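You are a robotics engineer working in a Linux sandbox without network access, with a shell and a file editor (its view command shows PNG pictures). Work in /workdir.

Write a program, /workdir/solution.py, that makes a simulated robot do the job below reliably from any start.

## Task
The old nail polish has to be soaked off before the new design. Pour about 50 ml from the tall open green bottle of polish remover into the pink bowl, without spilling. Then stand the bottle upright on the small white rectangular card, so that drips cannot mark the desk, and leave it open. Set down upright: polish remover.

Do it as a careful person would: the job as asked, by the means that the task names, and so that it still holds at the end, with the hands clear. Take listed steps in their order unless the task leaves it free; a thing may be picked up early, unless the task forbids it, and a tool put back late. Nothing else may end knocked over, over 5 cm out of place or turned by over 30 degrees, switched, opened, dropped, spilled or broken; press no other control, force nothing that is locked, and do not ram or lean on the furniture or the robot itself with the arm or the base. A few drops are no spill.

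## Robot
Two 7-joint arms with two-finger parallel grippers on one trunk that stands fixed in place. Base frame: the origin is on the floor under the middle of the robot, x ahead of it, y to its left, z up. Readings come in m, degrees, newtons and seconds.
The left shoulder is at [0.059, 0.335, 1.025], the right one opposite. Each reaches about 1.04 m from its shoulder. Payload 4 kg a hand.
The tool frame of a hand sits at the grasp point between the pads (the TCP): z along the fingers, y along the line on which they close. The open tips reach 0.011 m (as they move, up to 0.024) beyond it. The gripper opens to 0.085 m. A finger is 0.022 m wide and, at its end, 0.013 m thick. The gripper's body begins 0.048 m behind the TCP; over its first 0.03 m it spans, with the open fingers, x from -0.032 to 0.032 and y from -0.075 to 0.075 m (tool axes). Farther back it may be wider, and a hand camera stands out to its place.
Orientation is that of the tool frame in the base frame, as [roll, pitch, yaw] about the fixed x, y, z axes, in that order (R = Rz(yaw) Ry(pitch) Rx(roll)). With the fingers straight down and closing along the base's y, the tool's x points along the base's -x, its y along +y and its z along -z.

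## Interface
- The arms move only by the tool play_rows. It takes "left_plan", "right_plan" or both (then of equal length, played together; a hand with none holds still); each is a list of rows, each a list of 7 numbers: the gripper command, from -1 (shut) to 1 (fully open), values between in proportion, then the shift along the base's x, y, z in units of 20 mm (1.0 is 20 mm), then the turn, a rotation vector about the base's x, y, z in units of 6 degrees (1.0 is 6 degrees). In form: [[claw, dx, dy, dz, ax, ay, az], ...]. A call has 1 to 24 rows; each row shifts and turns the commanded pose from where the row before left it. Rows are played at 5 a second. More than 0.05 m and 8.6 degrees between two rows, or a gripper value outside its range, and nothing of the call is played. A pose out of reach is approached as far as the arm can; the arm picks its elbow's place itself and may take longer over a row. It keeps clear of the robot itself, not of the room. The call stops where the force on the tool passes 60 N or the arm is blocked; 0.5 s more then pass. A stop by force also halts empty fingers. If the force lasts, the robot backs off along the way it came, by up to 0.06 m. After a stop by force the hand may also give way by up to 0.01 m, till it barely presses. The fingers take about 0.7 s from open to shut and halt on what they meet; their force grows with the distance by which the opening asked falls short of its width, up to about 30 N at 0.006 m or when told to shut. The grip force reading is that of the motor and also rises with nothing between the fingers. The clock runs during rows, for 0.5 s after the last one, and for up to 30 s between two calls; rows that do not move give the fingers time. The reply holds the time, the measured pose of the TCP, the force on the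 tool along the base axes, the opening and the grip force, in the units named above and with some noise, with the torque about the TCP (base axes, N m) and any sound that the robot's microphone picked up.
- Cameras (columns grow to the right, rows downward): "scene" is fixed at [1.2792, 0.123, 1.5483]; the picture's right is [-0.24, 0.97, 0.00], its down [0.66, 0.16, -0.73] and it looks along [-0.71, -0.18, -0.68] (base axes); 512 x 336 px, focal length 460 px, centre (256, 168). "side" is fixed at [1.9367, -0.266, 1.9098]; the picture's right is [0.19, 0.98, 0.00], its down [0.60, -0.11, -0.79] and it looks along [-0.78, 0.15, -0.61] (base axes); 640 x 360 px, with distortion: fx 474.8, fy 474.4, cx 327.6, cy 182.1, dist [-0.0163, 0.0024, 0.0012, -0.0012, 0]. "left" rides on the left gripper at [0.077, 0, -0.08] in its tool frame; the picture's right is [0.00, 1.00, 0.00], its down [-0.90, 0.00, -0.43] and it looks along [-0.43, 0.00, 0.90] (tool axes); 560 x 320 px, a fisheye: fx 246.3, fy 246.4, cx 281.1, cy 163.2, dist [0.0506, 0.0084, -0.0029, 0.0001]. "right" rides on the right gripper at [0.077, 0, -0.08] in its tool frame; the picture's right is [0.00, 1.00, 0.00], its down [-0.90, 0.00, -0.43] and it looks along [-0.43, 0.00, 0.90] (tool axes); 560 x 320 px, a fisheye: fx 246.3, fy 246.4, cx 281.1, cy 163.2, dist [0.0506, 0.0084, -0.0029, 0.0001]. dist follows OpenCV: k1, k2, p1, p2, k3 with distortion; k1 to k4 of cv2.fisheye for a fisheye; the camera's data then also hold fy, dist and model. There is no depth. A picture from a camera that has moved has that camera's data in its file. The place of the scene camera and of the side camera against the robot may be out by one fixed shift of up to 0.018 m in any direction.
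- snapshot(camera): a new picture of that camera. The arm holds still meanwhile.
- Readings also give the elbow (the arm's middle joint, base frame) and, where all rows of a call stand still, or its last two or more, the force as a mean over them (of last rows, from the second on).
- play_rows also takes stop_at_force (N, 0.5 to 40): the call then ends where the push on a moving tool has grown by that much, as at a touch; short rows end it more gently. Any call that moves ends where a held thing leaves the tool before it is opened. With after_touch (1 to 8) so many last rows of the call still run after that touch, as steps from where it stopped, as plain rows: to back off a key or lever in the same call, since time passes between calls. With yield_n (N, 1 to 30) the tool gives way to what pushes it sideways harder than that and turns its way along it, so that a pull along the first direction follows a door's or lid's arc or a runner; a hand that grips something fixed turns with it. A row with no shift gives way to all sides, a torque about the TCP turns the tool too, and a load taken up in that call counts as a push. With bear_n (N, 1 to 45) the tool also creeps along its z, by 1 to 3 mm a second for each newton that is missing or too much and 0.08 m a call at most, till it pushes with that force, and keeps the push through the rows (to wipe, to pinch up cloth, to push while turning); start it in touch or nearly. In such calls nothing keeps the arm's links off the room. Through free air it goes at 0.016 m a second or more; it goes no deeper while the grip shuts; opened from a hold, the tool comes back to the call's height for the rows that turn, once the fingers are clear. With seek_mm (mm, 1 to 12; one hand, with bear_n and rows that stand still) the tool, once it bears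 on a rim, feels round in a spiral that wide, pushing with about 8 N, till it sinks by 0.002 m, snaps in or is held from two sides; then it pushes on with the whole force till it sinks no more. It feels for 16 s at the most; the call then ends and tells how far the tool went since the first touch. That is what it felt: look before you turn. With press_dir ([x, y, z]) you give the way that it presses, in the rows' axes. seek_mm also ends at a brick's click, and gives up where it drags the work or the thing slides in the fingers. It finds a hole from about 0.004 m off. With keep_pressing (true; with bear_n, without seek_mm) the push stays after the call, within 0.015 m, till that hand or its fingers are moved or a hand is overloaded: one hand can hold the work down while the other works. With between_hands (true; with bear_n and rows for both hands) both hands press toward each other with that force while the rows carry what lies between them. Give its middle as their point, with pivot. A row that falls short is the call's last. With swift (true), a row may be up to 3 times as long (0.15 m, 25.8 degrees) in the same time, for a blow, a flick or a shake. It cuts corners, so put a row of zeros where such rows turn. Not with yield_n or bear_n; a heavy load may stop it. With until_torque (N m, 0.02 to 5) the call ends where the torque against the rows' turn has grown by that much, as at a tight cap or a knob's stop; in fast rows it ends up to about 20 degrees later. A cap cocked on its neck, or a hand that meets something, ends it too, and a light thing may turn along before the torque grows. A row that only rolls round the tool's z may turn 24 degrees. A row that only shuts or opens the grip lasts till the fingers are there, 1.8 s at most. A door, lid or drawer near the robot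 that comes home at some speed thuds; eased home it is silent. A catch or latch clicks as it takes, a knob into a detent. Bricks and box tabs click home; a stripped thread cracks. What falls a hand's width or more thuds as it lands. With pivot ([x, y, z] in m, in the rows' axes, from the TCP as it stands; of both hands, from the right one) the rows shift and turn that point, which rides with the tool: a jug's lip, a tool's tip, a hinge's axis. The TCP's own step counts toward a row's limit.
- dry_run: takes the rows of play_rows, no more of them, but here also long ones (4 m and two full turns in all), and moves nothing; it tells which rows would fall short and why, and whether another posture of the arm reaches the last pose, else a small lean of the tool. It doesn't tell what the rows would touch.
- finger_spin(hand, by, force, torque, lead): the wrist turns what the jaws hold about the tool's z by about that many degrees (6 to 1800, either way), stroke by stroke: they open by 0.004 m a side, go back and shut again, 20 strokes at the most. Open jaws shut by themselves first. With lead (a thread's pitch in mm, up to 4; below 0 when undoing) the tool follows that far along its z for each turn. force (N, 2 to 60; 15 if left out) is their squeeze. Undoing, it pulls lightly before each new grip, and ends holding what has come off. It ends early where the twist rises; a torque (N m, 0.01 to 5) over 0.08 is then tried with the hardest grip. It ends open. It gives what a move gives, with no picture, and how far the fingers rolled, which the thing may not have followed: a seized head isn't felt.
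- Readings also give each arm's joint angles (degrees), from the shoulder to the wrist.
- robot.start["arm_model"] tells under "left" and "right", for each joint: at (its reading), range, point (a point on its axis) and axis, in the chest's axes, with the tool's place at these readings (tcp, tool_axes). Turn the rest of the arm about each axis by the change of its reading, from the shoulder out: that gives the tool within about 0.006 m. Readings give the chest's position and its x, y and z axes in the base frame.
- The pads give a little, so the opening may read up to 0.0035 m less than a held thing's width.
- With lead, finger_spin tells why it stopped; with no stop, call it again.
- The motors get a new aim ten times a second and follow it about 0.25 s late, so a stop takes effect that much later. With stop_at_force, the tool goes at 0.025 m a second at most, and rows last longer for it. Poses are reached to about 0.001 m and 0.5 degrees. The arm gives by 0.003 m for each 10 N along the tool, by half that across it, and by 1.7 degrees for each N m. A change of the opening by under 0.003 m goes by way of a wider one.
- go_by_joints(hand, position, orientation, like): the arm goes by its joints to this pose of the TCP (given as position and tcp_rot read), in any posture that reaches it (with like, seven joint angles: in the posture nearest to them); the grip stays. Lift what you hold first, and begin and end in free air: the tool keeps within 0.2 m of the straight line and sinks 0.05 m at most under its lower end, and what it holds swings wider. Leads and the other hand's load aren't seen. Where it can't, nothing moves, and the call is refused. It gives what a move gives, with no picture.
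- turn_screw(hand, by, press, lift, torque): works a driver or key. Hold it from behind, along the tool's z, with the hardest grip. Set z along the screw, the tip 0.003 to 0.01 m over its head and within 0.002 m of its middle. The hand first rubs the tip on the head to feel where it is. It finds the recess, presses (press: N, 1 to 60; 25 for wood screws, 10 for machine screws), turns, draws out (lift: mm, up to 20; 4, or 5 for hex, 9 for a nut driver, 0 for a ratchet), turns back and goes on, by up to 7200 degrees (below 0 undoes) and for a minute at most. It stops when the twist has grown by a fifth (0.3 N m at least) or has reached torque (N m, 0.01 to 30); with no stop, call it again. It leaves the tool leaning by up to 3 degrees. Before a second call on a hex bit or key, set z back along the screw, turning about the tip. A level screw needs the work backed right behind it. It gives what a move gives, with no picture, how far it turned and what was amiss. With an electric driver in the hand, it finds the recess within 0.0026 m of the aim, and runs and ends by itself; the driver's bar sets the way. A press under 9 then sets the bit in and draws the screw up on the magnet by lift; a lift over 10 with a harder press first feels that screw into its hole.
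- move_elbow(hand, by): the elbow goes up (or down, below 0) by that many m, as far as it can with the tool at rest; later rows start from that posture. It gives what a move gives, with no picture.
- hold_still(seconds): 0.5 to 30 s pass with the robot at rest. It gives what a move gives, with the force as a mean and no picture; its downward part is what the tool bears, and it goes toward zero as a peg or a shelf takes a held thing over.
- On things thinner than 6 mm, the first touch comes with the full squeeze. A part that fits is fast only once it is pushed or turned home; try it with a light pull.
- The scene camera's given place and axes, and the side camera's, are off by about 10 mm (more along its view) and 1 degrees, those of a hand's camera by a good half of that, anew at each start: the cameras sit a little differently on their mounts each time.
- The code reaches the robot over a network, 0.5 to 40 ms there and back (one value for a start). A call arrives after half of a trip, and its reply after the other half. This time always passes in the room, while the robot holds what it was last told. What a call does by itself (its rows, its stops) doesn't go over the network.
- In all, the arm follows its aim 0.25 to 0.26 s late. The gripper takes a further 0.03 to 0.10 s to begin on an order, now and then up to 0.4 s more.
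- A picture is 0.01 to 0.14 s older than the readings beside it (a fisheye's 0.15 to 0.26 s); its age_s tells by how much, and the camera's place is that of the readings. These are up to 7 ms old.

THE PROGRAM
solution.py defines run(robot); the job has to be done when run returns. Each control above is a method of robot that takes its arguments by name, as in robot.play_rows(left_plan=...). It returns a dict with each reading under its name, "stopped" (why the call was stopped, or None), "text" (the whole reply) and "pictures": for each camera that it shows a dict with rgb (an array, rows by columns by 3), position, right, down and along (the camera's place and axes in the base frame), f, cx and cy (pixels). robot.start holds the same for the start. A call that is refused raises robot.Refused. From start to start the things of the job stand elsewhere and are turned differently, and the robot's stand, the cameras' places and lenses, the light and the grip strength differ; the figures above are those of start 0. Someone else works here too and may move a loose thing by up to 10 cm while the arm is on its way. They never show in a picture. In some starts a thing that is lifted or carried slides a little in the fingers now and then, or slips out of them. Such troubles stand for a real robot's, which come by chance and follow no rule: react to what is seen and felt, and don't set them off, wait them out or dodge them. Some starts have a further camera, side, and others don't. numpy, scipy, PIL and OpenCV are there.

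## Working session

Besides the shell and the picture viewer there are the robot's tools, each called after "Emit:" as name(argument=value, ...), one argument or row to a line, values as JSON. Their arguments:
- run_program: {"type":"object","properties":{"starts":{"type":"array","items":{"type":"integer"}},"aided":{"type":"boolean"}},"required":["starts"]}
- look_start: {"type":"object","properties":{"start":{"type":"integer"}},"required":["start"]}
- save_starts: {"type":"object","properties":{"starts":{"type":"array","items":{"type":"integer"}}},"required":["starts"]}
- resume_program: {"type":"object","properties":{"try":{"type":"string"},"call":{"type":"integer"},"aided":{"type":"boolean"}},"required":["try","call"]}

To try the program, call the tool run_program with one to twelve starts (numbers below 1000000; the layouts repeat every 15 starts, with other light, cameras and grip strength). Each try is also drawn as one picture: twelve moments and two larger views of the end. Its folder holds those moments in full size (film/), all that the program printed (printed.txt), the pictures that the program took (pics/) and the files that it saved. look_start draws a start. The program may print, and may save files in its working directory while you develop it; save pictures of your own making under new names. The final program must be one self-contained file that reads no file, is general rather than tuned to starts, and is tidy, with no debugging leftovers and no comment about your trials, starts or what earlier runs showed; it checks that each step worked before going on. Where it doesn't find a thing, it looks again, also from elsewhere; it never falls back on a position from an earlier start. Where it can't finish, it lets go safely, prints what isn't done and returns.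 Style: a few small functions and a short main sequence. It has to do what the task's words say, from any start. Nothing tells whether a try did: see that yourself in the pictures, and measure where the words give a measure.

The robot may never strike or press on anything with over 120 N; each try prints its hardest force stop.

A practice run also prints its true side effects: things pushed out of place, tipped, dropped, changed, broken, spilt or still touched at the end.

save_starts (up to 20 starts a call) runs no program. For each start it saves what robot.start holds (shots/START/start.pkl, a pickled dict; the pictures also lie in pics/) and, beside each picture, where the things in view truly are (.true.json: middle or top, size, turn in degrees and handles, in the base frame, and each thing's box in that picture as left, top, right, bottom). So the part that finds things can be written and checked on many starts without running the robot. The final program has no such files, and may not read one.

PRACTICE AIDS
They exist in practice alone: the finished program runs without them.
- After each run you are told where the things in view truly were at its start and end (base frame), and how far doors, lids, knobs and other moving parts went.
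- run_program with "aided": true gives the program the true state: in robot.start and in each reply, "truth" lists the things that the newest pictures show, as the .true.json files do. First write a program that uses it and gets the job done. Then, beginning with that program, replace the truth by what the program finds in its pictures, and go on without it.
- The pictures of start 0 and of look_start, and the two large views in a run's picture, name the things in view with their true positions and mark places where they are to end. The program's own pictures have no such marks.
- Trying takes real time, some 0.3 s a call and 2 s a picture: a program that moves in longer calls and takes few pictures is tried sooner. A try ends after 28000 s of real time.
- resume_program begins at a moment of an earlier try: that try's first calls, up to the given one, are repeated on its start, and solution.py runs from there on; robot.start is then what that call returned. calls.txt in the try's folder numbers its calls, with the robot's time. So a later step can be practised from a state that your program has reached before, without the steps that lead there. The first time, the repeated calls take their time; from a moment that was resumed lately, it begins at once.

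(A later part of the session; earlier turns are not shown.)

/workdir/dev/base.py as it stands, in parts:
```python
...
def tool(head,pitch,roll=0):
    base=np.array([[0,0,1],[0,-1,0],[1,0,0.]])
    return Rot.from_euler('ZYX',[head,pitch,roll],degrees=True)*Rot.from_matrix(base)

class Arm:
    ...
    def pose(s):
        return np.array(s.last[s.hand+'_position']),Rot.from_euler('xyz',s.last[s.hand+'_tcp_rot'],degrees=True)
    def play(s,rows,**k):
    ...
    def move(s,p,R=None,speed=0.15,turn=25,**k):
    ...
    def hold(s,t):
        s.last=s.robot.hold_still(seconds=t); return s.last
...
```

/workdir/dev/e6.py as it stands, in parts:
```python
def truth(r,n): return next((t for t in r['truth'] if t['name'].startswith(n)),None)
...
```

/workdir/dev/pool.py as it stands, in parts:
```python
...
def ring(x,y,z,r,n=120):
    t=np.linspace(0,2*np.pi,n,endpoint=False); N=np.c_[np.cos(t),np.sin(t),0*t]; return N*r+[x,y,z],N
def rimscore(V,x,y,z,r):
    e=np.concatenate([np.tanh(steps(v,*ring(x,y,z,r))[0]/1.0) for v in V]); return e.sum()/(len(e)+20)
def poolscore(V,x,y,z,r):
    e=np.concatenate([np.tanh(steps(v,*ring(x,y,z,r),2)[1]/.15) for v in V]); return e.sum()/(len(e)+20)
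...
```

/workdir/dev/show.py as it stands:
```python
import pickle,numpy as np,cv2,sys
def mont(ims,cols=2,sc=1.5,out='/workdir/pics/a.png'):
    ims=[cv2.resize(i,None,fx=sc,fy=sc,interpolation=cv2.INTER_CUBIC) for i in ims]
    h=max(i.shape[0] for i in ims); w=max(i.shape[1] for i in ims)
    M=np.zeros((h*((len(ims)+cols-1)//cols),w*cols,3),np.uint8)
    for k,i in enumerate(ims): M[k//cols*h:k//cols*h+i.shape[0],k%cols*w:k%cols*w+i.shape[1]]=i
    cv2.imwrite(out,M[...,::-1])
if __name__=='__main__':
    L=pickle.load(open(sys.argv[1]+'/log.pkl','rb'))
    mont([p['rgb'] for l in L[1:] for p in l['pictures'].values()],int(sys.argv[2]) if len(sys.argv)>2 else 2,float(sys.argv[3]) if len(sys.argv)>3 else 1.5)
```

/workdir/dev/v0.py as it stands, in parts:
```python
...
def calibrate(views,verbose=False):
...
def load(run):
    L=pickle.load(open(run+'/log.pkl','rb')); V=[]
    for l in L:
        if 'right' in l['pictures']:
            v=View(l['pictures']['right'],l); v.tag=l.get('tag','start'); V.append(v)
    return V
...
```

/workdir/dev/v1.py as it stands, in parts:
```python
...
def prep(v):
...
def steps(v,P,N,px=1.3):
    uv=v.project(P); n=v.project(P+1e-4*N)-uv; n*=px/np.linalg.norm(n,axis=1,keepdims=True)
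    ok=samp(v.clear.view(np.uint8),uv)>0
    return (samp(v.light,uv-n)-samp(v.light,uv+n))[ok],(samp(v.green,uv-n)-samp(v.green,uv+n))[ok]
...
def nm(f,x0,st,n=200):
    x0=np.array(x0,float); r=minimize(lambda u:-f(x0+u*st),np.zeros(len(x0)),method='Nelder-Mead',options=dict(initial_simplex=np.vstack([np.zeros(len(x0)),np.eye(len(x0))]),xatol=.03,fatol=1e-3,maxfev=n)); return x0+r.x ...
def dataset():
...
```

```bash
cd /workdir/dev; cat > pool2.py <<'E'
from pool import *
for s in (0,4):
    V=load(f'../runs/009_start{s}'); m=calibrate(V[:8]+[v for v in V if v.tag in('carry','s0_a','s0_b','s0_c','s1_p')],True)
    for v in V: v.set(m); prep(v)
    c=truth(V[0].reading,'soaking')['centre']; W=[v for v in V if v.tag in('v4','s0_a','s1_p','s0_c','s1_a')]
    x,sc=nm(lambda x:rimscore(W,*x),[c[0],c[1],.796,.06],.002,600); print(c,x,sc); Z,RR=x[2:]
    T={v.tag:v for v in V}
    fl=[T['v4'],T['s0_a'],T['s1_f']]
    def floorscore(z,r):
        e=np.concatenate([np.tanh(np.abs(steps(v,*ring(*x[:2],z,r),1.3)[0])/.1) for v in fl]); return e.mean()
    print('floor',sorted(((round(floorscore(z,r),3),round(z,4),round(r,4)) for z in np.arange(.75,.77,.001) for r in np.arange(.018,.03,.0005)))[-4:])
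    for i in range(1,10):
        W=[T[f's{i}_a'],T[f's{i}_p']]; out=[]
        for WW in (W,W[:1],W[1:]):
            best=max(((poolscore(WW,*x[:2],z,r),z,r) for z in np.arange(.752,.79,.002) for r in np.arange(.018,.057,.002)))
            zr,s2=nm(lambda q:poolscore(WW,*x[:2],*q),best[1:],.001); out.append((((zr-[.75,0])*1000).round(1),round(float(s2),2)))
        print(i,round(T['s0_a'].reading['w']-T[f's{i}_a'].reading['w'],3),out)
E
python pool2.py
```

```text
n 4926 in 1943 med 0.23 mount [ -3.4   4.7 -10.7] [-0.34  0.18 -0.45] sd [0.14 0.23 0.18 0.02 0.01 0.01]
[0.64, 0.3, 0.773] [0.6416 0.3003 0.7939 0.0611] 0.7022699117660522
floor [(np.float32(0.642), np.float64(0.757), np.float64(0.024)), (np.float32(0.646), np.float64(0.755), np.float64(0.025)), (np.float32(0.655), np.float64(0.755), np.float64(0.0245)), (np.float32(0.673), np.float64(0.756), np.float64(0.0245))]
1 0.037 [(array([27. , 44.2]), 0.05), (array([ 6.4, 43.5]), 0.05), (array([27. , 44.2]), 0.06)]
2 0.14 [(array([10.7, 35.8]), 0.5), (array([10., 36.]), 0.32), (array([10.8, 35.8]), 0.49)]
3 0.277 [(array([14.6, 42.6]), 0.57), (array([10.4, 43.9]), 0.42), (array([14.7, 42.7]), 0.55)]
4 0.29 [(array([14.1, 42.8]), 0.57), (array([11.3, 43.5]), 0.41), (array([14.2, 42.8]), 0.55)]
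5 0.46 [(array([17.7, 47.3]), 0.61), (array([15.5, 46.6]), 0.44), (array([17.6, 47.5]), 0.64)]
6 0.447 [(array([17.3, 46.4]), 0.58), (array([14.9, 46.8]), 0.45), (array([17.3, 46.4]), 0.55)]
7 0.447 [(array([17.8, 46.5]), 0.58), (array([14. , 47.3]), 0.45), (array([17.9, 46.5]), 0.55)]
8 0.633 [(array([19.8, 49. ]), 0.58), (array([18.1, 49.2]), 0.49), (array([20., 49.]), 0.52)]
9 1.113 [(array([25.9, 51.5]), 0.55), (array([23.7, 51.4]), 0.49), (array([25.4, 52. ]), 0.48)]
n 4700 in 2022 med 0.25 mount [ 0.1 -1.  -4.7] [-0.02 -0.38  0.01] sd [0.13 0.22 0.17 0.02 0.01 0.01]
[0.69, 0.3, 0.773] [0.6908 0.3006 0.7936 0.0612] 0.6691241264343262
floor [(np.float32(0.629), np.float64(0.753), np.float64(0.025)), (np.float32(0.632), np.float64(0.755), np.float64(0.0245)), (np.float32(0.633), np.float64(0.754), np.float64(0.0245)), (np.float32(0.65), np.float64(0.754), np.float64(0.025))]
1 -0.02 [(array([ 8.3, 23.8]), 0.07), (array([ 3.5, 24.5]), 0.15), (array([ 8.2, 23.8]), 0.04)]
2 0.02 [(array([ 7.7, 24.3]), 0.07), (array([ 9. , 24.3]), 0.15), (array([26.4, 44.4]), 0.05)]
3 0.037 [(array([ 7.1, 30. ]), 0.51), (array([ 4.8, 30.2]), 0.35), (array([ 7.2, 30. ]), 0.49)]
4 0.067 [(array([ 8.2, 31.2]), 0.51), (array([ 2.4, 31.9]), 0.36), (array([ 8.2, 31.2]), 0.5)]
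5 0.06 [(array([ 8.1, 31.2]), 0.51), (array([ 7.2, 30.9]), 0.37), (array([ 8.1, 31.2]), 0.5)]
6 0.053 [(array([ 8.5, 31.2]), 0.52), (array([ 7.1, 31.2]), 0.37), (array([ 8.5, 31.2]), 0.51)]
7 0.06 [(array([ 8.8, 31.1]), 0.51), (array([ 7.3, 31.2]), 0.37), (array([ 8.9, 31.1]), 0.5)]
8 0.61 [(array([16., 48.]), 0.44), (array([16.8, 48.2]), 0.48), (array([17.2, 46.9]), 0.34)]
9 1.097 [(array([24.1, 51.3]), 0.63), (array([21.3, 51.7]), 0.6), (array([24.1, 51.5]), 0.51)]
```

```bash
cd /workdir/dev; cat > e7.py <<'E'
def run(robot):
    a=Arm(robot); a.grip=-1
    def weigh(n): return -np.mean([a.hold(30)['right_mean force'][2] for _ in range(n)])
    p,R=a.pose(); q=np.array([.5,.3,.94])
    print(weigh(5))
    a.move(q,R); a.move(q,tool(42,20,150),turn=15); a.hold(15); a.move(q,R); a.move(p,R)
    print(weigh(6),a.last['right_finger_gap'])
E
cat base.py e7.py > ../solution.py
```

```text
(no output)
```

Emit:
resume_program(
  try="runs/009_start0",
  call=24,
  aided=true,
)

```text
start 0: the program ran to its end; ended at 434 s after 19 calls; force stops 0; side effects: remover tipped; spilled 125 ml or g; remover is still touched; something was spilt; picture: runs/010_start0/film.png
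truly, at the start (base frame, m): polish remover bottle middle [0.714, -0.136, 0.832], turned -94.0 degrees; soaking bowl middle [0.64, 0.3, 0.773], turned -90.0 degrees; colour test card middle [0.832, -0.325, 0.75], turned -83.0 degrees; top coat brush cap middle [0.678, -0.207, 0.79], turned 170.0 degrees; mobile phone middle [0.645, -0.225, 0.756], turned -172.0 degrees; base coat brush cap middle [0.745, 0.133, 0.794], turned -174.0 degrees; top coat bottle middle [0.678, -0.207, 0.78], turned 170.0 degrees; clear palette dish middle [0.682, 0.089, 0.756], turned 161.0 degrees; red polish brush cap middle [0.737, 0.057, 0.796], turned -165.0 degrees; base coat bottle middle [0.745, 0.133, 0.778], turned -174.0 degrees; cotton wad middle [0.618, 0.0, 0.757]; black-footed practice nail middle [0.737, 0.335, 0.767], turned 14.0 degrees; dotting tool middle [0.652, -0.092, 0.753], turned 65.0 degrees; remover cap middle [0.61, -0.06, 0.759], turned -90.0 degrees; silver glitter pot lid middle [0.75, 0.091, 0.764], turned -90.0 degrees; red polish bottle middle [0.737, 0.057, 0.775], turned -165.0 degrees
truly, at the end (base frame, m): polish remover bottle middle [0.612, 0.343, 0.926], turned -158.0 degrees; soaking bowl middle [0.64, 0.3, 0.773], turned -90.0 degrees; colour test card middle [0.832, -0.325, 0.75], turned -83.0 degrees; black-footed practice nail middle [0.737, 0.335, 0.767], turned 14.0 degrees; clean cotton swab middle [0.66, 0.438, 0.753], turned -98.0 degrees; clean cotton swab middle [0.693, 0.443, 0.753], turned -94.0 degrees; electric nail file middle [0.605, 0.471, 0.76], turned -90.0 degrees; blue-footed practice nail middle [0.799, 0.343, 0.767], turned 7.0 degrees; base coat brush cap middle [0.745, 0.133, 0.794], turned -174.0 degrees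; emery board middle [0.805, 0.435, 0.752], turned -2.0 degrees; base coat bottle middle [0.745, 0.133, 0.778], turned -174.0 degrees; black polish brush cap middle [0.865, 0.255, 0.791], turned -170.0 degrees; buffer block middle [0.79, 0.49, 0.762], turned 6.0 degrees; pink-footed practice nail middle [0.861, 0.335, 0.767], turned 0.0 degrees; black polish bottle middle [0.865, 0.255, 0.774], turned -170.0 degrees; clear palette dish middle [0.682, 0.089, 0.756], turned 161.0 degrees
truly, parts that move: fan rotor turns from 0 (shut) to 360 (open) degrees: -0 at the start, -0 to -0 on the way, -0 at the end; fan switch slides from 0 (shut) to 14 (open) mm: 0 at the start, 0 to 0 on the way, 0 at the end
1.384
0.26333333333333336 0.0369
```

```bash
mkdir -p /workdir/src; cd /workdir/src; cat > a_head.py <<'E'
"""Pour 50 ml of polish remover into the pink bowl, then stand the bottle on the white card.

The right hand does the job. Things are found by fitting their outlines to the pictures of its
camera, and the amount poured is read from the size of the pool and checked by weight.
Lengths are in m, angles in degrees, and a spot on the desk is (x, y, yaw).
"""
import itertools
from collections import namedtuple

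import cv2
import numpy as np
from scipy.ndimage import gaussian_filter, maximum_filter
from scipy.optimize import least_squares, minimize
from scipy.spatial.transform import Rotation

DESK = 0.75
UP = np.array([0.0, 0.0, 1.0])
# The bottle's oval sections: height, half width, half thickness.
BOTTLE_SHAPE = np.array([[2, 34, 19], [8, 36, 20], [30, 36, 20], [60, 35.4, 19.7], [100, 32.7, 18.6],
                         [118, 30.3, 17.6], [128, 29.5, 17], [138, 22.5, 13.5], [147, 11.4, 11.4],
                         [165, 10.7, 10.7]]) / 1000
CARD_HALF = np.array([0.0425, 0.0275])
RIM_HEIGHT, RIM_RADIUS = 0.044, 0.061
# The inside of the bowl: ml held, height of the surface above the desk, radius of the surface.
POOL_ML = [0, 4, 7, 16, 33, 52, 71, 104, 114]
POOL_HEIGHT = np.array([5.5, 7.2, 8.2, 10.8, 14.5, 17.6, 20, 24.1, 25.6]) / 1000
POOL_RADIUS = np.array([24.5, 29.5, 31.4, 35.8, 42.7, 46.8, 49, 51.4, 52]) / 1000
E
cat > b_vision.py <<'E'


# ---------------------------------------------------------------- seeing

class View:
    """One fisheye picture of the right hand's camera, with the hand's pose at that moment."""

    def __init__(self, picture, reading, mount):
        self.rgb = picture["rgb"]
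        self.lens = np.array([[picture["f"], 0, picture["cx"]], [0, picture["fy"], picture["cy"]], [0, 0, 1]])
        self.distortion = np.array(picture["dist"], float)
        self.given_eye = np.array(picture["position"])
        self.given_axes = Rotation.from_matrix(np.transpose([picture[k] for k in ("right", "down", "along")]))
        self.tcp, self.tool = pose_of(reading)
        self.remount(mount)
        self.colour = cv2.GaussianBlur(np.log(self.rgb.astype(np.float32) + 10), (0, 0), 0.7)
        self.clear = self.past_fingers(reading["right_finger_gap"])

    def remount(self, mount):
        """Correct the camera's place by a shift and a turn in its own axes."""
        self.eye = self.given_eye + self.given_axes.apply(mount[:3])
        self.axes = (self.given_axes * Rotation.from_rotvec(mount[3:])).as_matrix()

    def project(self, points):
        local = (points - self.eye) @ self.axes
        radius = np.hypot(local[..., 0], local[..., 1]) + 1e-9
        angle = np.minimum(np.arctan2(radius, local[..., 2]), 1.6)
        bent = angle * np.polyval([*self.distortion[::-1], 1], angle ** 2)
        return local[..., :2] * (bent / radius)[..., None] * self.lens.diagonal()[:2] + self.lens[:2, 2]

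    def rays(self, pixels):
        """Unit directions of pixels, in the camera's axes."""
        flat = cv2.fisheye.undistortPoints(np.array(pixels, float)[:, None], self.lens, self.distortion)[:, 0]
        return unit(np.c_[flat, np.ones(len(flat))])

    def past_fingers(self, gap):
        """Mask of the pixels that show neither the gripper nor the dark corners of the lens."""
        pixels = np.indices(self.rgb.shape[:2])[::-1].reshape(2, -1).T
        rays, eye = self.tool.inv().apply(self.rays(pixels) @ self.axes.T), self.tool.inv().apply(self.eye - self.tcp)
        hidden = np.linalg.norm(pixels - self.lens[:2, 2], axis=1) > 285
        for x, tip in ((0.02, -0.02), (0.012, 0.025), (0, 0.025), (-0.012, 0.025)):
            _, y, z = (eye + rays * ((x - eye[0]) / np.minimum(rays[:, :1], -1e-6))).T
            outer = np.minimum(0.08, gap / 2 + 0.02 - 1.5 * np.minimum(z, 0))
            inner = gap / 2 - 0.002 + 0.6 * np.minimum(z + 0.02, 0)
            hidden |= (z < tip) & (abs(y) < outer) & ((abs(y) > inner) | (z < -0.046))
        return (~hidden).reshape(self.rgb.shape[:2]).astype(np.uint8)

    def colours(self, pixels):
        """Log colours at a 2-D array of pixels, NaN where nothing of the room shows."""
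        pixels = pixels.astype(np.float32)
        colours = cv2.remap(self.colour, pixels, None, cv2.INTER_LINEAR, borderMode=cv2.BORDER_REPLICATE)
        colours[cv2.remap(self.clear, pixels, None, cv2.INTER_NEAREST) == 0] = np.nan
        return colours

    def contrast(self, points, normals, reach):
        """How much lighter and greener it is just inside an outline than just outside it."""
        pixels = self.project(points)
        outward = reach * unit(self.project(points + 1e-4 * normals) - pixels)
        inside, outside = self.colours(np.array([pixels - outward, pixels + outward]))
        step = (inside - outside)[np.isfinite((inside - outside)[:, 0])]
        return step.mean(axis=1), step[:, 1] - step[:, 0]


def features(view):
    grey = (255 * (cv2.cvtColor(view.rgb, cv2.COLOR_RGB2GRAY) / 255) ** 0.6).astype(np.uint8)
    sift = cv2.SIFT_create(1500, contrastThreshold=0.015, enable_precise_upscale=True)
    points, codes = sift.detectAndCompute(grey, view.clear)
    return view.rays([p.pt for p in points]), np.sqrt(codes / codes.sum(axis=1, keepdims=True))


def calibrate(views):
    """Find how the camera sits on its mount, so that the rays to shared details meet."""
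    pairs = []
    for (a, (rays_a, codes_a)), (b, (rays_b, codes_b)) in itertools.combinations([(v, features(v)) for v in views], 2):
        good = [m for m, n in cv2.BFMatcher().knnMatch(codes_a, codes_b, k=2) if m.distance < 0.8 * n.distance]
        pairs.append((a, rays_a[[m.queryIdx for m in good]], b, rays_b[[m.trainIdx for m in good]]))

    def misses(mount):
        for view in views:
            view.remount(mount)
        pixels = []
        for a, rays_a, b, rays_b in pairs:
            across_a, across_b = np.cross(b.eye - a.eye, rays_a @ a.axes.T), np.cross(b.eye - a.eye, rays_b @ b.axes.T)
            scale = np.sqrt((across_a ** 2 + across_b ** 2).sum(axis=1)) / a.lens[0, 0]
            pixels.append((across_a * (rays_b @ b.axes.T)).sum(axis=1) / scale)
        return np.concatenate(pixels)

    mount, spread = np.zeros(6), np.repeat([0.008, 0.012], 3)
    for noise in (8, 3, 1, 0.5):
        keep = abs(misses(mount)) < 3 * noise
        mount = least_squares(lambda m: np.r_[misses(m)[keep], 0.4 * m / spread], mount,
                              loss="cauchy", f_scale=noise, x_scale=spread).x
    misses(mount)
    return mount


def oval(height, long, short, angles):
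    """Points and outward normals of level ovals."""
    cos, sin = np.cos(angles), np.sin(angles)
    return np.c_[long * cos, short * sin, height + 0 * cos], unit(np.c_[short * cos, long * sin, 0 * cos])


def ring(height, radius):
    return oval(height, radius, radius, np.linspace(0, 2 * np.pi, 120, endpoint=False))


def bottle_outline(eye):
    """The bottle's silhouette, in its own axes, as seen from eye."""
    height = np.linspace(0.005, 0.163, 54)
    long, short = (np.interp(height, BOTTLE_SHAPE[:, 0], BOTTLE_SHAPE[:, k]) for k in (1, 2))
    facing = np.arctan2(long * eye[1], short * eye[0])
    parts = [oval(*BOTTLE_SHAPE[0], facing[0] + np.linspace(-1.2, 1.2, 20)),
             oval(*BOTTLE_SHAPE[-1], facing[-1] + np.linspace(1.3, 5.0, 15))]
    flare_long, flare_short = np.gradient(long, height) * short, np.gradient(short, height) * long
    for side in (-1, 1):
        angles = facing + side * np.pi / 2
        for _ in range(3):
            flare = flare_long * np.cos(angles) ** 2 + flare_short * np.sin(angles) ** 2
            graze = (long * short + (eye[2] - height) * flare) / np.hypot(long * eye[1], short * eye[0])
            angles = facing + side * np.arccos(np.clip(graze, -1, 1))
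        normals = unit(np.c_[short * np.cos(angles), long * np.sin(angles), -flare])
        parts.append((oval(height, long, short, angles)[0][abs(graze) < 0.9], normals[abs(graze) < 0.9]))
    return [np.concatenate(part) for part in zip(*parts)]


def card_outline(eye):
    normals = np.repeat([[1.0, 0], [0, 1], [-1, 0], [0, -1]], 20, axis=0)
    along = np.tile(np.linspace(-0.9, 0.9, 20), 4)[:, None] * normals[:, ::-1]
    return np.c_[(normals + along) * CARD_HALF, np.full(80, 0.001)], np.c_[normals, np.zeros(80)]


# outline(eye) gives edge points; edge(lighter, greener) rates each; hue(r, g, b) marks likely places
# at the given heights; a fit counts from the score "sure" upward.
Thing = namedtuple("Thing", "name outline edge hue heights size yaws sure")
BOTTLE = Thing("bottle", bottle_outline,
               lambda lighter, greener: 0.62 * np.tanh(greener / 0.04) + 0.38 * np.tanh(abs(lighter) / 0.15),
               lambda r, g, b: np.tanh((g - np.maximum(r, b)) / 0.15),
               np.arange(0.01, 0.15, 0.02), 0.008, range(0, 180, 30), 0.4)
CARD = Thing("card", card_outline, lambda lighter, greener: np.tanh(lighter / 0.6),
             lambda r, g, b: np.tanh(np.minimum(np.minimum(r, g), b)), [0], 0.018, range(0, 180, 15), 0.45)
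BOWL = Thing("bowl", lambda eye: ring(RIM_HEIGHT, RIM_RADIUS), lambda lighter, greener: np.tanh(lighter),
             lambda r, g, b: np.tanh((np.minimum(r, b) - g) / 0.1) * np.tanh(np.maximum(g, 0)),
             [0.02, 0.035], 0.025, [0], 0.4)


def standing(spot):
    """Foot and rotation of a thing that stands at a spot."""
    return np.array([spot[0], spot[1], DESK]), Rotation.from_euler("z", spot[2], degrees=True)


def score(thing, views, foot, rotation, reach=1.5):
    """How well the pictures show the thing's outline at this pose, up to 1."""
    axes, ratings = rotation.as_matrix(), []
    for view in views:
        points, normals = thing.outline((view.eye - foot) @ axes)
        ratings.append(thing.edge(*view.contrast(points @ axes.T + foot, normals @ axes.T, reach)))
    ratings = np.concatenate(ratings)
    return ratings.sum() / (len(ratings) + 10)


def climb(rate, guess, steps):
    """The best rating near a guess, and where it lies."""
    simplex = np.vstack([np.zeros(len(guess)), np.eye(len(guess))])
    best = minimize(lambda u: -rate(guess + u * steps), simplex[0], method="Nelder-Mead",
                    options=dict(initial_simplex=simplex, xatol=0.05, fatol=0.002, maxfev=120))
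    return -best.fun, guess + best.x * steps


def refine(thing, views, spot, reaches=(3, 1.5)):
    for reach in reaches:
        rating, spot = climb(lambda s: score(thing, views, *standing(s), reach), spot, reach * np.array([0.001, 0.001, 3]))
    return rating, spot


def likely_places(thing, views):
    """The few places on the desk where the views agree best on the thing's colour."""
    cell = 0.004
    grid = np.stack(np.meshgrid(np.arange(0.5, 1.1, cell), np.arange(-0.55, 0.55, cell), DESK), axis=-1)[:, :, 0]
    votes = []
    for view in views:
        grey = np.ma.median(np.ma.masked_invalid(view.colours(view.project(grid))).reshape(-1, 3), axis=0).filled(0)
        votes += [thing.hue(*(view.colours(view.project(grid + z * UP)) - grey).transpose(2, 0, 1)) for z in thing.heights]
    heat = gaussian_filter(np.nansum(votes, axis=0) / (np.isfinite(votes).sum(axis=0) + len(thing.heights)), thing.size / cell)
    peaks = heat == maximum_filter(heat, 9)
    return grid[peaks][np.argsort(-heat[peaks])[:5], :2]


def search(thing, views):
    """The best rating and spot for the thing anywhere on the desk."""
    fits = []
    for place in likely_places(thing, views):
        guesses = [np.array([*(place + shift), yaw]) for yaw in thing.yaws
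                   for shift in itertools.product((-0.008, 0, 0.008), repeat=2)]
        guesses.sort(key=lambda s: -score(thing, views, *standing(s), 6))
        fits += [refine(thing, views, guess, (6, 3, 1.5)) for guess in guesses[:2]]
    return max(fits, key=lambda fit: fit[0])
E
cat > t_common.py <<'E'
import pickle,glob,time,sys
sys.path.insert(0,'/workdir/dev')
from show import mont
for f in ('a_head.py','b_vision.py'): exec(compile(open('/workdir/src/'+f).read(),f,'exec'))
np.set_printoptions(precision=4,suppress=True,linewidth=200)
def unit(v): return v/(np.linalg.norm(v,axis=-1,keepdims=True)+1e-12)
def pose_of(r): return np.array(r['right_position']),Rotation.from_euler('xyz',r['right_tcp_rot'],degrees=True)
NAMES={'bottle':'polish remover b','card':'colour','bowl':'soaking'}
def truth(r,n): return next((t for t in r.get('truth',[]) if t['name'].startswith(NAMES.get(n,n))),None)
def load(run,tags=None,mount=np.zeros(6)):
    V=[]
    for l in pickle.load(open(run+'/log.pkl','rb')):
        if 'right' in l['pictures'] and (tags is None or l.get('tag','start') in tags):
            v=View(l['pictures']['right'],l,mount); v.tag=l.get('tag','start'); v.reading=l; V.append(v)
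    return V
def err(spot,t): return np.round([(spot[0]-t['centre'][0])*1000,(spot[1]-t['centre'][1])*1000,(spot[2]-t['yaw']+90)%180-90],1)
E
cat > t1.py <<'E'
from t_common import *
for run in sorted(glob.glob('../runs/00[789]*')):
    V=load(run,('start','v1','v2','v3','v4')); t=time.time(); m=calibrate(V); print(run,(m[:3]*1000).round(1),np.degrees(m[3:]).round(2),round(time.time()-t,1))
    for th in (BOTTLE,CARD,BOWL):
        t=time.time(); T=next(truth(v.reading,th.name) for v in V if truth(v.reading,th.name))
        P=likely_places(th,V[1:]); d=np.linalg.norm(P-T['centre'][:2],axis=1)
        s,x=search(th,V[1:]); print('  ',th.name,(d*1000).round(),round(s,2),err(x,T),[round(float(score(th,[v],*standing(x))),2) for v in V],round(time.time()-t,1))
E
python t1.py
```

```text
../runs/007_start11 [ 0.5  4.2 -4.6] [-0.61  0.02  0.64] 0.9
   bottle [ 23. 906. 894. 911. 558.] 0.75 [2.  0.6 3.6] [0.58, 0.76, 0.56, 0.83, 0.0] 8.6
   card [602. 491. 416. 600.   3.] 0.92 [ 1.3  0.7 -0.2] [0.85, 0.84, 0.85, 0.85, 0.0] 2.6
   bowl [ 35. 218. 263. 452. 501.] 0.75 [  2.1   1.2 -23.3] [0.7, 0.73, 0.69, 0.0, 0.69] 2.2
../runs/007_start2 [ -0.6  -1.1 -17.1] [-0.22 -0.4   0.18] 0.5
   bottle [891. 878. 477. 450. 509.] 0.2 [-170.1  481.5  -49.1] [0.12, 0.32, 0.14, 0.0, 0.19] 7.4
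   card [  3. 686. 239. 354. 471.] 0.8 [ 0.9 -0.6 -0.2] [0.75, 0.82, 0.82, 0.58, 0.0] 2.5
   bowl [ 35. 212. 497. 849. 331.] 0.71 [ 1.4  1.1 52.7] [0.64, 0.68, 0.59, 0.0, 0.76] 2.2
../runs/007_start5 [-5.2  2.4 12.6] [-0.13 -0.66 -0.18] 0.6
   bottle [637. 461. 734. 729. 683.] 0.15 [-320.   538.2  -77.3] [0.19, 0.0, 0.02, 0.0, 0.39] 7.7
   card [  6. 369. 427. 697. 507.] 0.78 [1.4 0.6 0.1] [0.72, 0.74, 0.7, 0.72, 0.0] 2.8
   bowl [ 47. 199. 883. 882. 879.] 0.49 [  1.9   5.4 -11. ] [0.49, 0.51, 0.35, 0.0, 0.55] 2.1
../runs/007_start8 [ 0.1 -8.1 -3.7] [-0.3  -0.13 -0.4 ] 0.6
   bottle [ 30. 959. 923. 639. 851.] 0.65 [ 3.1 -1.5 -6.3] [0.49, 0.57, 0.48, 0.8, 0.0] 7.6
   card [672.   5. 368. 480. 613.] 0.82 [0.2 0.1 0.3] [0.74, 0.76, 0.79, 0.69, 0.0] 2.4
   bowl [ 31. 206. 489. 170. 854.] 0.64 [  0.6   0.6 -42.1] [0.58, 0.6, 0.52, 0.0, 0.71] 2.1
../runs/008_start11 [ 0.8  4.5 -5. ] [-0.58 -0.03  0.7 ] 0.5
   bottle [ 23. 898. 851. 937. 888.] 0.83 [ 2.   0.1 -0.2] [0.59, 0.78, 0.76, 0.85, 0.0] 7.7
   card [601. 378. 486. 601. 538.] 0.29 [ 28.1 600.9  33.5] [0.06, 0.26, 0.34, 0.0, 0.2] 2.6
   bowl [ 30. 220. 267. 612. 450.] 0.78 [  1.9   1.4 -38.3] [0.69, 0.75, 0.7, 0.34, 0.76] 2.1
../runs/008_start2 [  0.7  -1.3 -17.5] [-0.21 -0.46  0.17] 0.6
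   bottle [822. 806. 887. 712. 414.] 0.24 [-82.9 387.  -18.1] [0.14, 0.37, 0.16, 0.28, 0.0] 7.7
   card [  4. 687. 234. 353. 471.] 0.72 [ 0.7 -1.4 -0.7] [0.75, 0.83, 0.83, 0.53, 0.0] 2.8
   bowl [ 35. 215. 493. 242. 331.] 0.71 [ 1.4  0.6 71.4] [0.63, 0.68, 0.59, 0.0, 0.74] 2.1
../runs/009_start0 [ -2.7   4.2 -11.3] [-0.42  0.1  -0.48] 0.6
   bottle [634. 628. 688. 249. 226.] 0.26 [-151.7  614.9  -54.6] [0.0, 0.0, 0.23, 0.0, 0.26] 8.6
   card [  6. 716. 267. 389. 503.] 0.84 [ 1.4 -0.4  0.8] [0.7, 0.8, 0.82, 0.7, 0.0] 2.6
   bowl [ 25. 201. 223. 181. 490.] 0.68 [  2.4   1.6 -64.8] [0.58, 0.59, 0.57, 0.0, 0.75] 2.2
../runs/009_start4 [ 1.5  2.5 -4.4] [ 0.26 -0.47 -0.02] 0.6
   bottle [608. 285. 639. 694. 696.] 0.24 [-190.7  133.8    5.6] [0.13, 0.28, 0.21, 0.0, 0.0] 8.1
   card [  5. 702. 271. 393. 512.] 0.86 [-1.1 -0.2  0.4] [0.73, 0.78, 0.8, 0.8, 0.0] 2.4
   bowl [ 32. 191. 147. 478. 162.] 0.62 [ -0.4  -0.9 -54. ] [0.6, 0.63, 0.43, 0.0, 0.7] 2.2
```

```bash
cd /workdir/src; cat > t2.py <<'E'
from t_common import *
cell=.004
grid = np.stack(np.meshgrid(np.arange(0.5, 1.1, cell), np.arange(-0.55, 0.55, cell), DESK), axis=-1)[:, :, 0]
def blur(a,s):
    ok=np.isfinite(a); return gaussian_filter(np.where(ok,a,0),s/cell)/(gaussian_filter(ok*1.,s/cell)+1e-6)
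def heat(V,hue,heights,size,sc):
    votes=[]
    for v in V:
        for z in heights:
            h=v.colours(v.project(grid+z*UP))@hue
            votes.append(np.tanh((h-blur(h,3*size))/sc))
    return gaussian_filter(np.nansum(votes,0)/(np.isfinite(votes).sum(0)+2*len(heights)),size/cell)
ims=[]
for run in sorted(glob.glob('../runs/00[789]*')):
    V=load(run,('start','v1','v2','v3','v4')); m=calibrate(V); row=[]
    for n,hue,hs,size,sc in (('bottle',[-1,1,0],np.arange(.01,.15,.02),.01,.06),('card',[1/3]*3,[0],.018,.6),('bowl',[.5,-1,.5],[.035],.03,.1)):
        T=next(truth(v.reading,n) for v in V if truth(v.reading,n))
        H=heat(V[1:],np.array(hue),hs,size,sc); pk=H==maximum_filter(H,9); o=np.argsort(-H[pk])[:6]; d=np.linalg.norm(grid[pk][o,:2]-T['centre'][:2],axis=1)
        print(run[-11:],n,(d*1000).round(),H[pk][o].round(2)); row.append(np.clip(H/H.max()*255,0,255).astype(np.uint8)[...,None].repeat(3,2))
    ims.append(np.vstack(row))
mont(ims,8,1.2)
E
python t2.py
```

```text
007_start11 bottle [ 18. 119.  96.  95. 878.  63.] [0.4  0.34 0.32 0.29 0.29 0.29]
007_start11 card [602.   3. 857. 302. 535. 932.] [0.46 0.42 0.3  0.3  0.3  0.29]
007_start11 bowl [228.  16. 602. 440. 471. 530.] [0.36 0.31 0.29 0.22 0.15 0.14]
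/007_start2 bottle [951. 206. 161.  12. 120. 230.] [0.36 0.35 0.34 0.33 0.28 0.27]
/007_start2 card [682.   1. 242. 845. 484. 395.] [0.45 0.44 0.35 0.32 0.31 0.28]
/007_start2 bowl [199.  11. 655. 485. 557. 264.] [0.37 0.32 0.27 0.25 0.17 0.13]
/007_start5 bottle [ 91.  15. 195. 126. 576. 542.] [0.36 0.31 0.26 0.26 0.23 0.21]
/007_start5 card [  3. 694. 347. 864. 511. 261.] [0.46 0.41 0.35 0.33 0.31 0.26]
/007_start5 bowl [180.  18. 674. 577. 598. 283.] [0.38 0.31 0.24 0.21 0.19 0.19]
/007_start8 bottle [150. 889.  21. 151. 111. 133.] [0.36 0.35 0.34 0.31 0.27 0.26]
/007_start8 card [668.   9. 297. 890. 547. 336.] [0.45 0.43 0.35 0.33 0.31 0.31]
/007_start8 bowl [192.   6. 663. 477. 558. 267.] [0.38 0.32 0.23 0.22 0.19 0.14]
008_start11 bottle [ 18.  28.  93.  98. 115. 868.] [0.38 0.34 0.32 0.31 0.3  0.28]
008_start11 card [597.  12. 296. 856. 544. 316.] [0.45 0.4  0.33 0.31 0.3  0.29]
008_start11 bowl [227.  11. 602. 467. 436. 530.] [0.36 0.31 0.29 0.18 0.15 0.14]
/008_start2 bottle [  5. 207. 161. 952. 202. 914.] [0.42 0.41 0.37 0.34 0.31 0.29]
/008_start2 card [684.   3. 834. 243. 489. 395.] [0.45 0.44 0.34 0.34 0.33 0.32]
/008_start2 bowl [202.   7. 656. 487. 562. 266.] [0.37 0.31 0.27 0.24 0.16 0.15]
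/009_start0 bottle [104.  14.  89. 744. 150. 223.] [0.38 0.37 0.34 0.31 0.29 0.26]
/009_start0 card [  3. 707. 867. 519. 391. 251.] [0.45 0.43 0.34 0.3  0.28 0.27]
/009_start0 bowl [186. 667.   7. 533. 584. 464.] [0.37 0.3  0.29 0.2  0.16 0.15]
/009_start4 bottle [ 92.  13. 745. 707. 214. 148.] [0.38 0.35 0.33 0.29 0.27 0.26]
/009_start4 card [  4. 698. 851. 375. 508. 263.] [0.45 0.43 0.33 0.31 0.31 0.27]
/009_start4 bowl [181.   3. 663. 466. 532. 586.] [0.38 0.3  0.28 0.24 0.19 0.17]
```

View /workdir/pics/a.png

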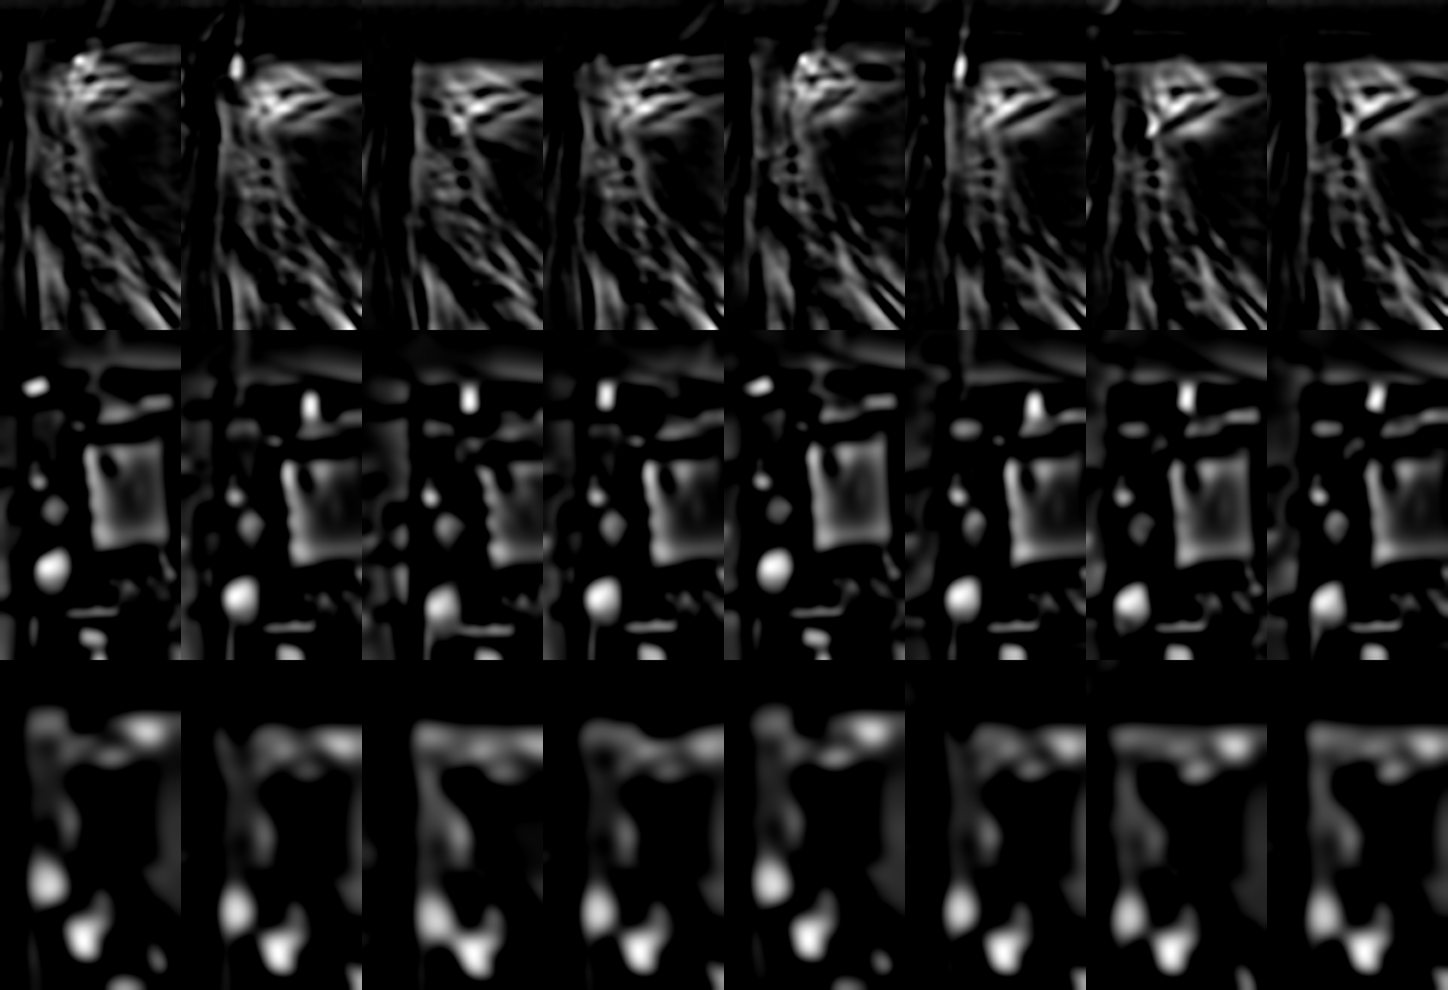

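```bash
cd /workdir/src; python - <<'E'
s=open('b_vision.py').read()
i=s.index('    def colours(self'); j=s.index('def features(')
s=s[:i]+'''    def contrast(self, points, normals, reach):
        """How much lighter and greener it is just inside rows of edge points than outside; NaN if unseen."""
        pixels = self.project(points)
        outward = reach * unit(self.project(points + 1e-4 * normals) - pixels)
        inside, outside = (cv2.remap(self.tones, np.nan_to_num(side, nan=-9).astype(np.float32), None, cv2.INTER_LINEAR,
                                     borderValue=(np.nan, np.nan)) for side in (pixels - outward, pixels + outward))
        return np.moveaxis(inside - outside, -1, 0)


'''+s[j:]
s=s.replace('''        self.colour = cv2.GaussianBlur(np.log(self.rgb.astype(np.float32) + 10), (0, 0), 0.7)
        self.clear = self.past_fingers(reading["right_finger_gap"])
''','''        self.clear = self.past_fingers(reading["right_finger_gap"])
        colour = cv2.GaussianBlur(np.log(self.rgb.astype(np.float32) + 10), (0, 0), 0.7)
        self.tones = np.dstack([colour.mean(axis=2), colour[..., 1] - colour[..., 0]])
        self.tones[self.clear == 0] = np.nan
''')
i=s.index('def oval(')
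s=s[:i]+'''def vectors(x, y, z):
    return np.stack(np.broadcast_arrays(x, y, z), axis=-1)


def oval(height, long, short, angles, flare=0):
    """Points on level ovals, and the outward normals of the wall through them."""
    cos, sin = np.cos(angles), np.sin(angles)
    return vectors(long * cos, short * sin, height), unit(vectors(short * cos, long * sin, -flare))


def ring(height, radius, count):
    return oval(height, radius, radius, np.linspace(0, 2 * np.pi, count, endpoint=False))


def bottle_outline(eyes, count):
    """The bottle's silhouette in its own axes, a row of points for each eye."""
    x, y, z = eyes.T[..., None]
    height = np.linspace(0.005, 0.163, count * 3 // 8)
    long, short = (np.interp(height, BOTTLE_SHAPE[:, 0], BOTTLE_SHAPE[:, k]) for k in (1, 2))
    facing = np.arctan2(long * y, short * x)
    parts = [oval(*BOTTLE_SHAPE[0], facing[:, :1] + np.linspace(-1.2, 1.2, count // 8)),
             oval(*BOTTLE_SHAPE[-1], facing[:, -1:] + np.linspace(1.3, 5.0, count // 8))]
    flare_long, flare_short = np.gradient(long, height) * short, np.gradient(short, height) * long
    for side in (-1, 1):
        angles = facing + side * np.pi / 2
        for _ in range(2):
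            flare = flare_long * np.cos(angles) ** 2 + flare_short * np.sin(angles) ** 2
            graze = (long * short + (z - height) * flare) / np.hypot(long * y, short * x)
            angles = facing + side * np.arccos(np.where(abs(graze) < 0.9, graze, np.nan))
        parts.append(oval(height, long, short, angles, flare))
    return [np.concatenate(part, axis=1) for part in zip(*parts)]


def card_outline(eyes, count):
    normals = np.repeat([[1.0, 0], [0, 1], [-1, 0], [0, -1]], count // 4, axis=0)
    along = np.tile(np.linspace(-0.85, 0.85, count // 4), 4)[:, None] * normals[:, ::-1]
    return vectors(*((normals + along) * CARD_HALF).T, 0.001), vectors(*normals.T, 0)


# outline(eyes, count) gives edge points, edge(lighter, greener) rates each, yaws are tried in a search.
Thing = namedtuple("Thing", "name outline edge yaws")
BOTTLE = Thing("bottle", bottle_outline,
               lambda lighter, greener: 0.62 * np.tanh(greener / 0.04) + 0.38 * np.tanh(abs(lighter) / 0.15),
               range(0, 180, 45))
CARD = Thing("card", card_outline, lambda lighter, greener: np.tanh(lighter / 0.6), range(0, 180, 20))
BOWL = Thing("bowl", lambda eyes, count: ring(RIM_HEIGHT, RIM_RADIUS, count),
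             lambda lighter, greener: np.tanh(lighter), [0])


def standing(spot):
    """Foot and rotation of a thing that stands at a spot."""
    return np.array([spot[0], spot[1], DESK]), Rotation.from_euler("z", spot[2], degrees=True)


def scores(thing, views, feet, rotation, reach, count):
    """How well the pictures show the thing's outline with its foot at each of these places, up to 1."""
    axes, ratings = rotation.as_matrix(), []
    for view in views:
        points, normals = thing.outline((view.eye - feet) @ axes, count)
        ratings.append(thing.edge(*view.contrast(points @ axes.T + feet[:, None], normals @ axes.T, reach)))
    ratings = np.concatenate(ratings, axis=1)
    return np.nansum(ratings, axis=1) / (np.isfinite(ratings).sum(axis=1) + 0.1 * ratings.shape[1])


def score(thing, views, foot, rotation, reach=1.5):
    return scores(thing, views, foot[None], rotation, reach, 128)[0]


def climb(rate, guess, steps):
    """The best rating near a guess, and where it lies."""
    simplex = np.vstack([np.zeros(len(guess)), np.eye(len(guess))])
    best = minimize(lambda u: -rate(guess + u * steps), simplex[0], method="Nelder-Mead",
                    options=dict(initial_simplex=simplex, xatol=0.1, fatol=0.003, maxfev=120))
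    return -best.fun, guess + best.x * steps


def refine(thing, views, spot, reaches=(3, 1.5)):
    for reach in reaches:
        rating, spot = climb(lambda s: score(thing, views, *standing(s), reach), spot, reach * np.array([0.001, 0.001, 4]))
    return rating, spot


def search(thing, views, middle=(0.8, 0), span=(0.27, 0.5)):
    """The best rating and spot for the thing within a span of the desk."""
    feet = vectors(*np.meshgrid(*(np.arange(m - s, m + s, 0.01) for m, s in zip(middle, span))), DESK)
    heat = np.array([scores(thing, views, feet.reshape(-1, 3), standing((0, 0, yaw))[1], 6, 32) for yaw in thing.yaws])
    best = heat.max(axis=0).reshape(feet.shape[:2])
    peaks = sorted(np.flatnonzero(best == maximum_filter(best, 3)), key=lambda k: -best.flat[k])[:4]
    guesses = [np.array([*feet.reshape(-1, 3)[k, :2], thing.yaws[heat[:, k].argmax()]]) for k in peaks]
    if DBG: DBG.append((guesses,[best.flat[k] for k in peaks]))
    return max((refine(thing, views, guess, (6, 3, 1.5)) for guess in guesses), key=lambda fit: fit[0])
'''
open('b_vision.py','w').write(s)
E
sed -i 's/^from scipy.ndimage.*/from scipy.ndimage import maximum_filter/' a_head.py
echo "DBG=[0]" >> t_common.py
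cat > t1.py <<'E'
from t_common import *
for run in sorted(glob.glob(sys.argv[1])):
    V=load(run,('start','v1','v2','v3','v4')); t=time.time(); m=calibrate(V); print(run,(m[:3]*1000).round(1),np.degrees(m[3:]).round(2),round(time.time()-t,1))
    for th in (BOTTLE,CARD,BOWL):
        t=time.time(); T=next(truth(v.reading,th.name) for v in V if truth(v.reading,th.name))
        s,x=search(th,V[1:]); P,h=DBG[-1]; d=np.linalg.norm(np.array(P)[:,:2]-T['centre'][:2],axis=1)
        print('  ',th.name,(d*1000).round(),np.round(h,2),round(s,2),err(x,T),[round(float(score(th,[v],*standing(x))),2) for v in V],round(time.time()-t,1))
E
python t1.py '../runs/00[789]*'
```

```text
../runs/007_start11 [ 0.5  4.2 -4.6] [-0.61  0.02  0.64] 0.8
   bottle [  8. 300. 339. 789.] [0.71 0.51 0.5  0.48] 0.67 [2.  0.3 3.4] [0.57, 0.73, 0.54, 0.81, 0.0] 3.7
   card [  4. 852. 775. 584.] [0.84 0.66 0.53 0.52] 0.84 [ 1.3  0.6 -0.1] [0.87, 0.86, 0.87, 0.87, 0.0] 2.7
   bowl [  4. 281. 196. 229.] [0.7  0.37 0.33 0.33] 0.67 [  2.1   1.3 -58.2] [0.69, 0.72, 0.68, 0.0, 0.68] 1.0
../runs/007_start2 [ -0.6  -1.1 -17.1] [-0.22 -0.4   0.18] 0.6
   bottle [  6. 816. 737. 757.] [0.73 0.49 0.46 0.45] 0.65 [ 1.3 -0.4  0.7] [0.75, 0.74, 0.56, 0.73, 0.0] 3.3
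   card [  1. 732. 235. 704.] [0.75 0.55 0.53 0.51] 0.74 [ 0.7 -0.7 -0. ] [0.77, 0.84, 0.83, 0.6, 0.0] 2.8
   bowl [  0. 258. 212. 569.] [0.69 0.41 0.36 0.33] 0.64 [1.3 1.3 9.7] [0.63, 0.67, 0.58, 0.0, 0.74] 1.1
../runs/007_start5 [-5.2  2.4 12.6] [-0.13 -0.66 -0.18] 0.6
   bottle [  7. 560. 125. 475.] [0.75 0.46 0.46 0.46] 0.67 [-1.6  0.5  2.2] [0.62, 0.71, 0.67, 0.69, 0.0] 3.1
   card [  8. 773. 325. 366.] [0.82 0.57 0.55 0.45] 0.71 [ 1.4  0.5 -0.1] [0.73, 0.76, 0.71, 0.74, 0.0] 2.7
   bowl [  0. 236. 198. 463.] [0.64 0.4  0.34 0.29] 0.45 [  1.8   5.2 -82.1] [0.47, 0.5, 0.34, 0.0, 0.54] 0.9
../runs/007_start8 [ 0.1 -8.1 -3.7] [-0.3  -0.13 -0.4 ] 0.5
   bottle [  5. 788. 841. 148.] [0.61 0.46 0.46 0.46] 0.58 [ 3.  -1.6 -6.2] [0.46, 0.56, 0.46, 0.78, 0.0] 3.5
   card [  3. 783. 311. 681.] [0.8  0.59 0.52 0.51] 0.75 [0.1 0.2 0.5] [0.76, 0.78, 0.81, 0.71, 0.0] 2.8
   bowl [  4. 260. 208. 243.] [0.69 0.41 0.35 0.31] 0.58 [ 0.6  0.6 89.8] [0.56, 0.59, 0.51, 0.0, 0.7] 1.1
../runs/008_start11 [ 0.8  4.5 -5. ] [-0.58 -0.03  0.7 ] 0.5
   bottle [  8. 278. 318. 762.] [0.75 0.5  0.49 0.47] 0.75 [2.7 0.2 2.2] [0.56, 0.77, 0.75, 0.81, 0.0] 3.1
   card [  4. 852. 775. 583.] [0.83 0.69 0.52 0.49] 0.84 [ 1.2 -0.  -0.6] [0.87, 0.88, 0.8, 0.88, 0.0] 2.3
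   bowl [  4. 281. 403. 237.] [0.73 0.37 0.33 0.33] 0.71 [  1.9   1.2 -62.4] [0.68, 0.74, 0.69, 0.25, 0.75] 0.9
../runs/008_start2 [  0.7  -1.3 -17.5] [-0.21 -0.46  0.17] 0.6
   bottle [  6.  36.  34. 768.] [0.75 0.58 0.51 0.48] 0.65 [ 1.2 -1.9 -2. ] [0.7, 0.58, 0.63, 0.79, 0.0] 3.0
   card [  9. 732. 704. 382.] [0.74 0.55 0.54 0.5 ] 0.68 [ 0.4 -2.3  0.2] [0.75, 0.84, 0.85, 0.55, -0.02] 2.2
   bowl [ 10. 252. 569. 212.] [0.7  0.39 0.36 0.33] 0.64 [1.4 0.8 2.9] [0.62, 0.67, 0.58, 0.0, 0.73] 0.9
../runs/009_start0 [ -2.7   4.2 -11.3] [-0.42  0.1  -0.48] 0.5
   bottle [  7.  35.  87. 461.] [0.79 0.5  0.48 0.47] 0.75 [ 1.  -1.6 -2.4] [0.67, 0.7, 0.76, 0.76, 0.76] 3.0
   card [  5. 405. 730. 755.] [0.81 0.55 0.52 0.51] 0.77 [ 1.5 -0.3  0.5] [0.72, 0.82, 0.84, 0.72, 0.0] 2.3
   bowl [ 10. 236. 191. 463.] [0.68 0.41 0.34 0.33] 0.61 [  2.5   1.5 -79.1] [0.57, 0.57, 0.56, 0.0, 0.74] 0.9
../runs/009_start4 [ 1.5  2.5 -4.4] [ 0.26 -0.47 -0.02] 0.6
   bottle [  6. 135. 127. 461.] [0.8  0.5  0.49 0.47] 0.69 [-2.7 -1.4 -0.9] [0.72, 0.64, 0.69, 0.66, 0.8] 3.2
   card [  2. 752. 396. 357.] [0.83 0.54 0.52 0.49] 0.79 [-1.1 -0.2  0.4] [0.75, 0.8, 0.82, 0.83, 0.0] 2.2
   bowl [ 10. 230. 184. 248.] [0.67 0.41 0.34 0.31] 0.56 [-0.3 -1.  61.1] [0.58, 0.62, 0.42, 0.0, 0.69] 1.0
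```

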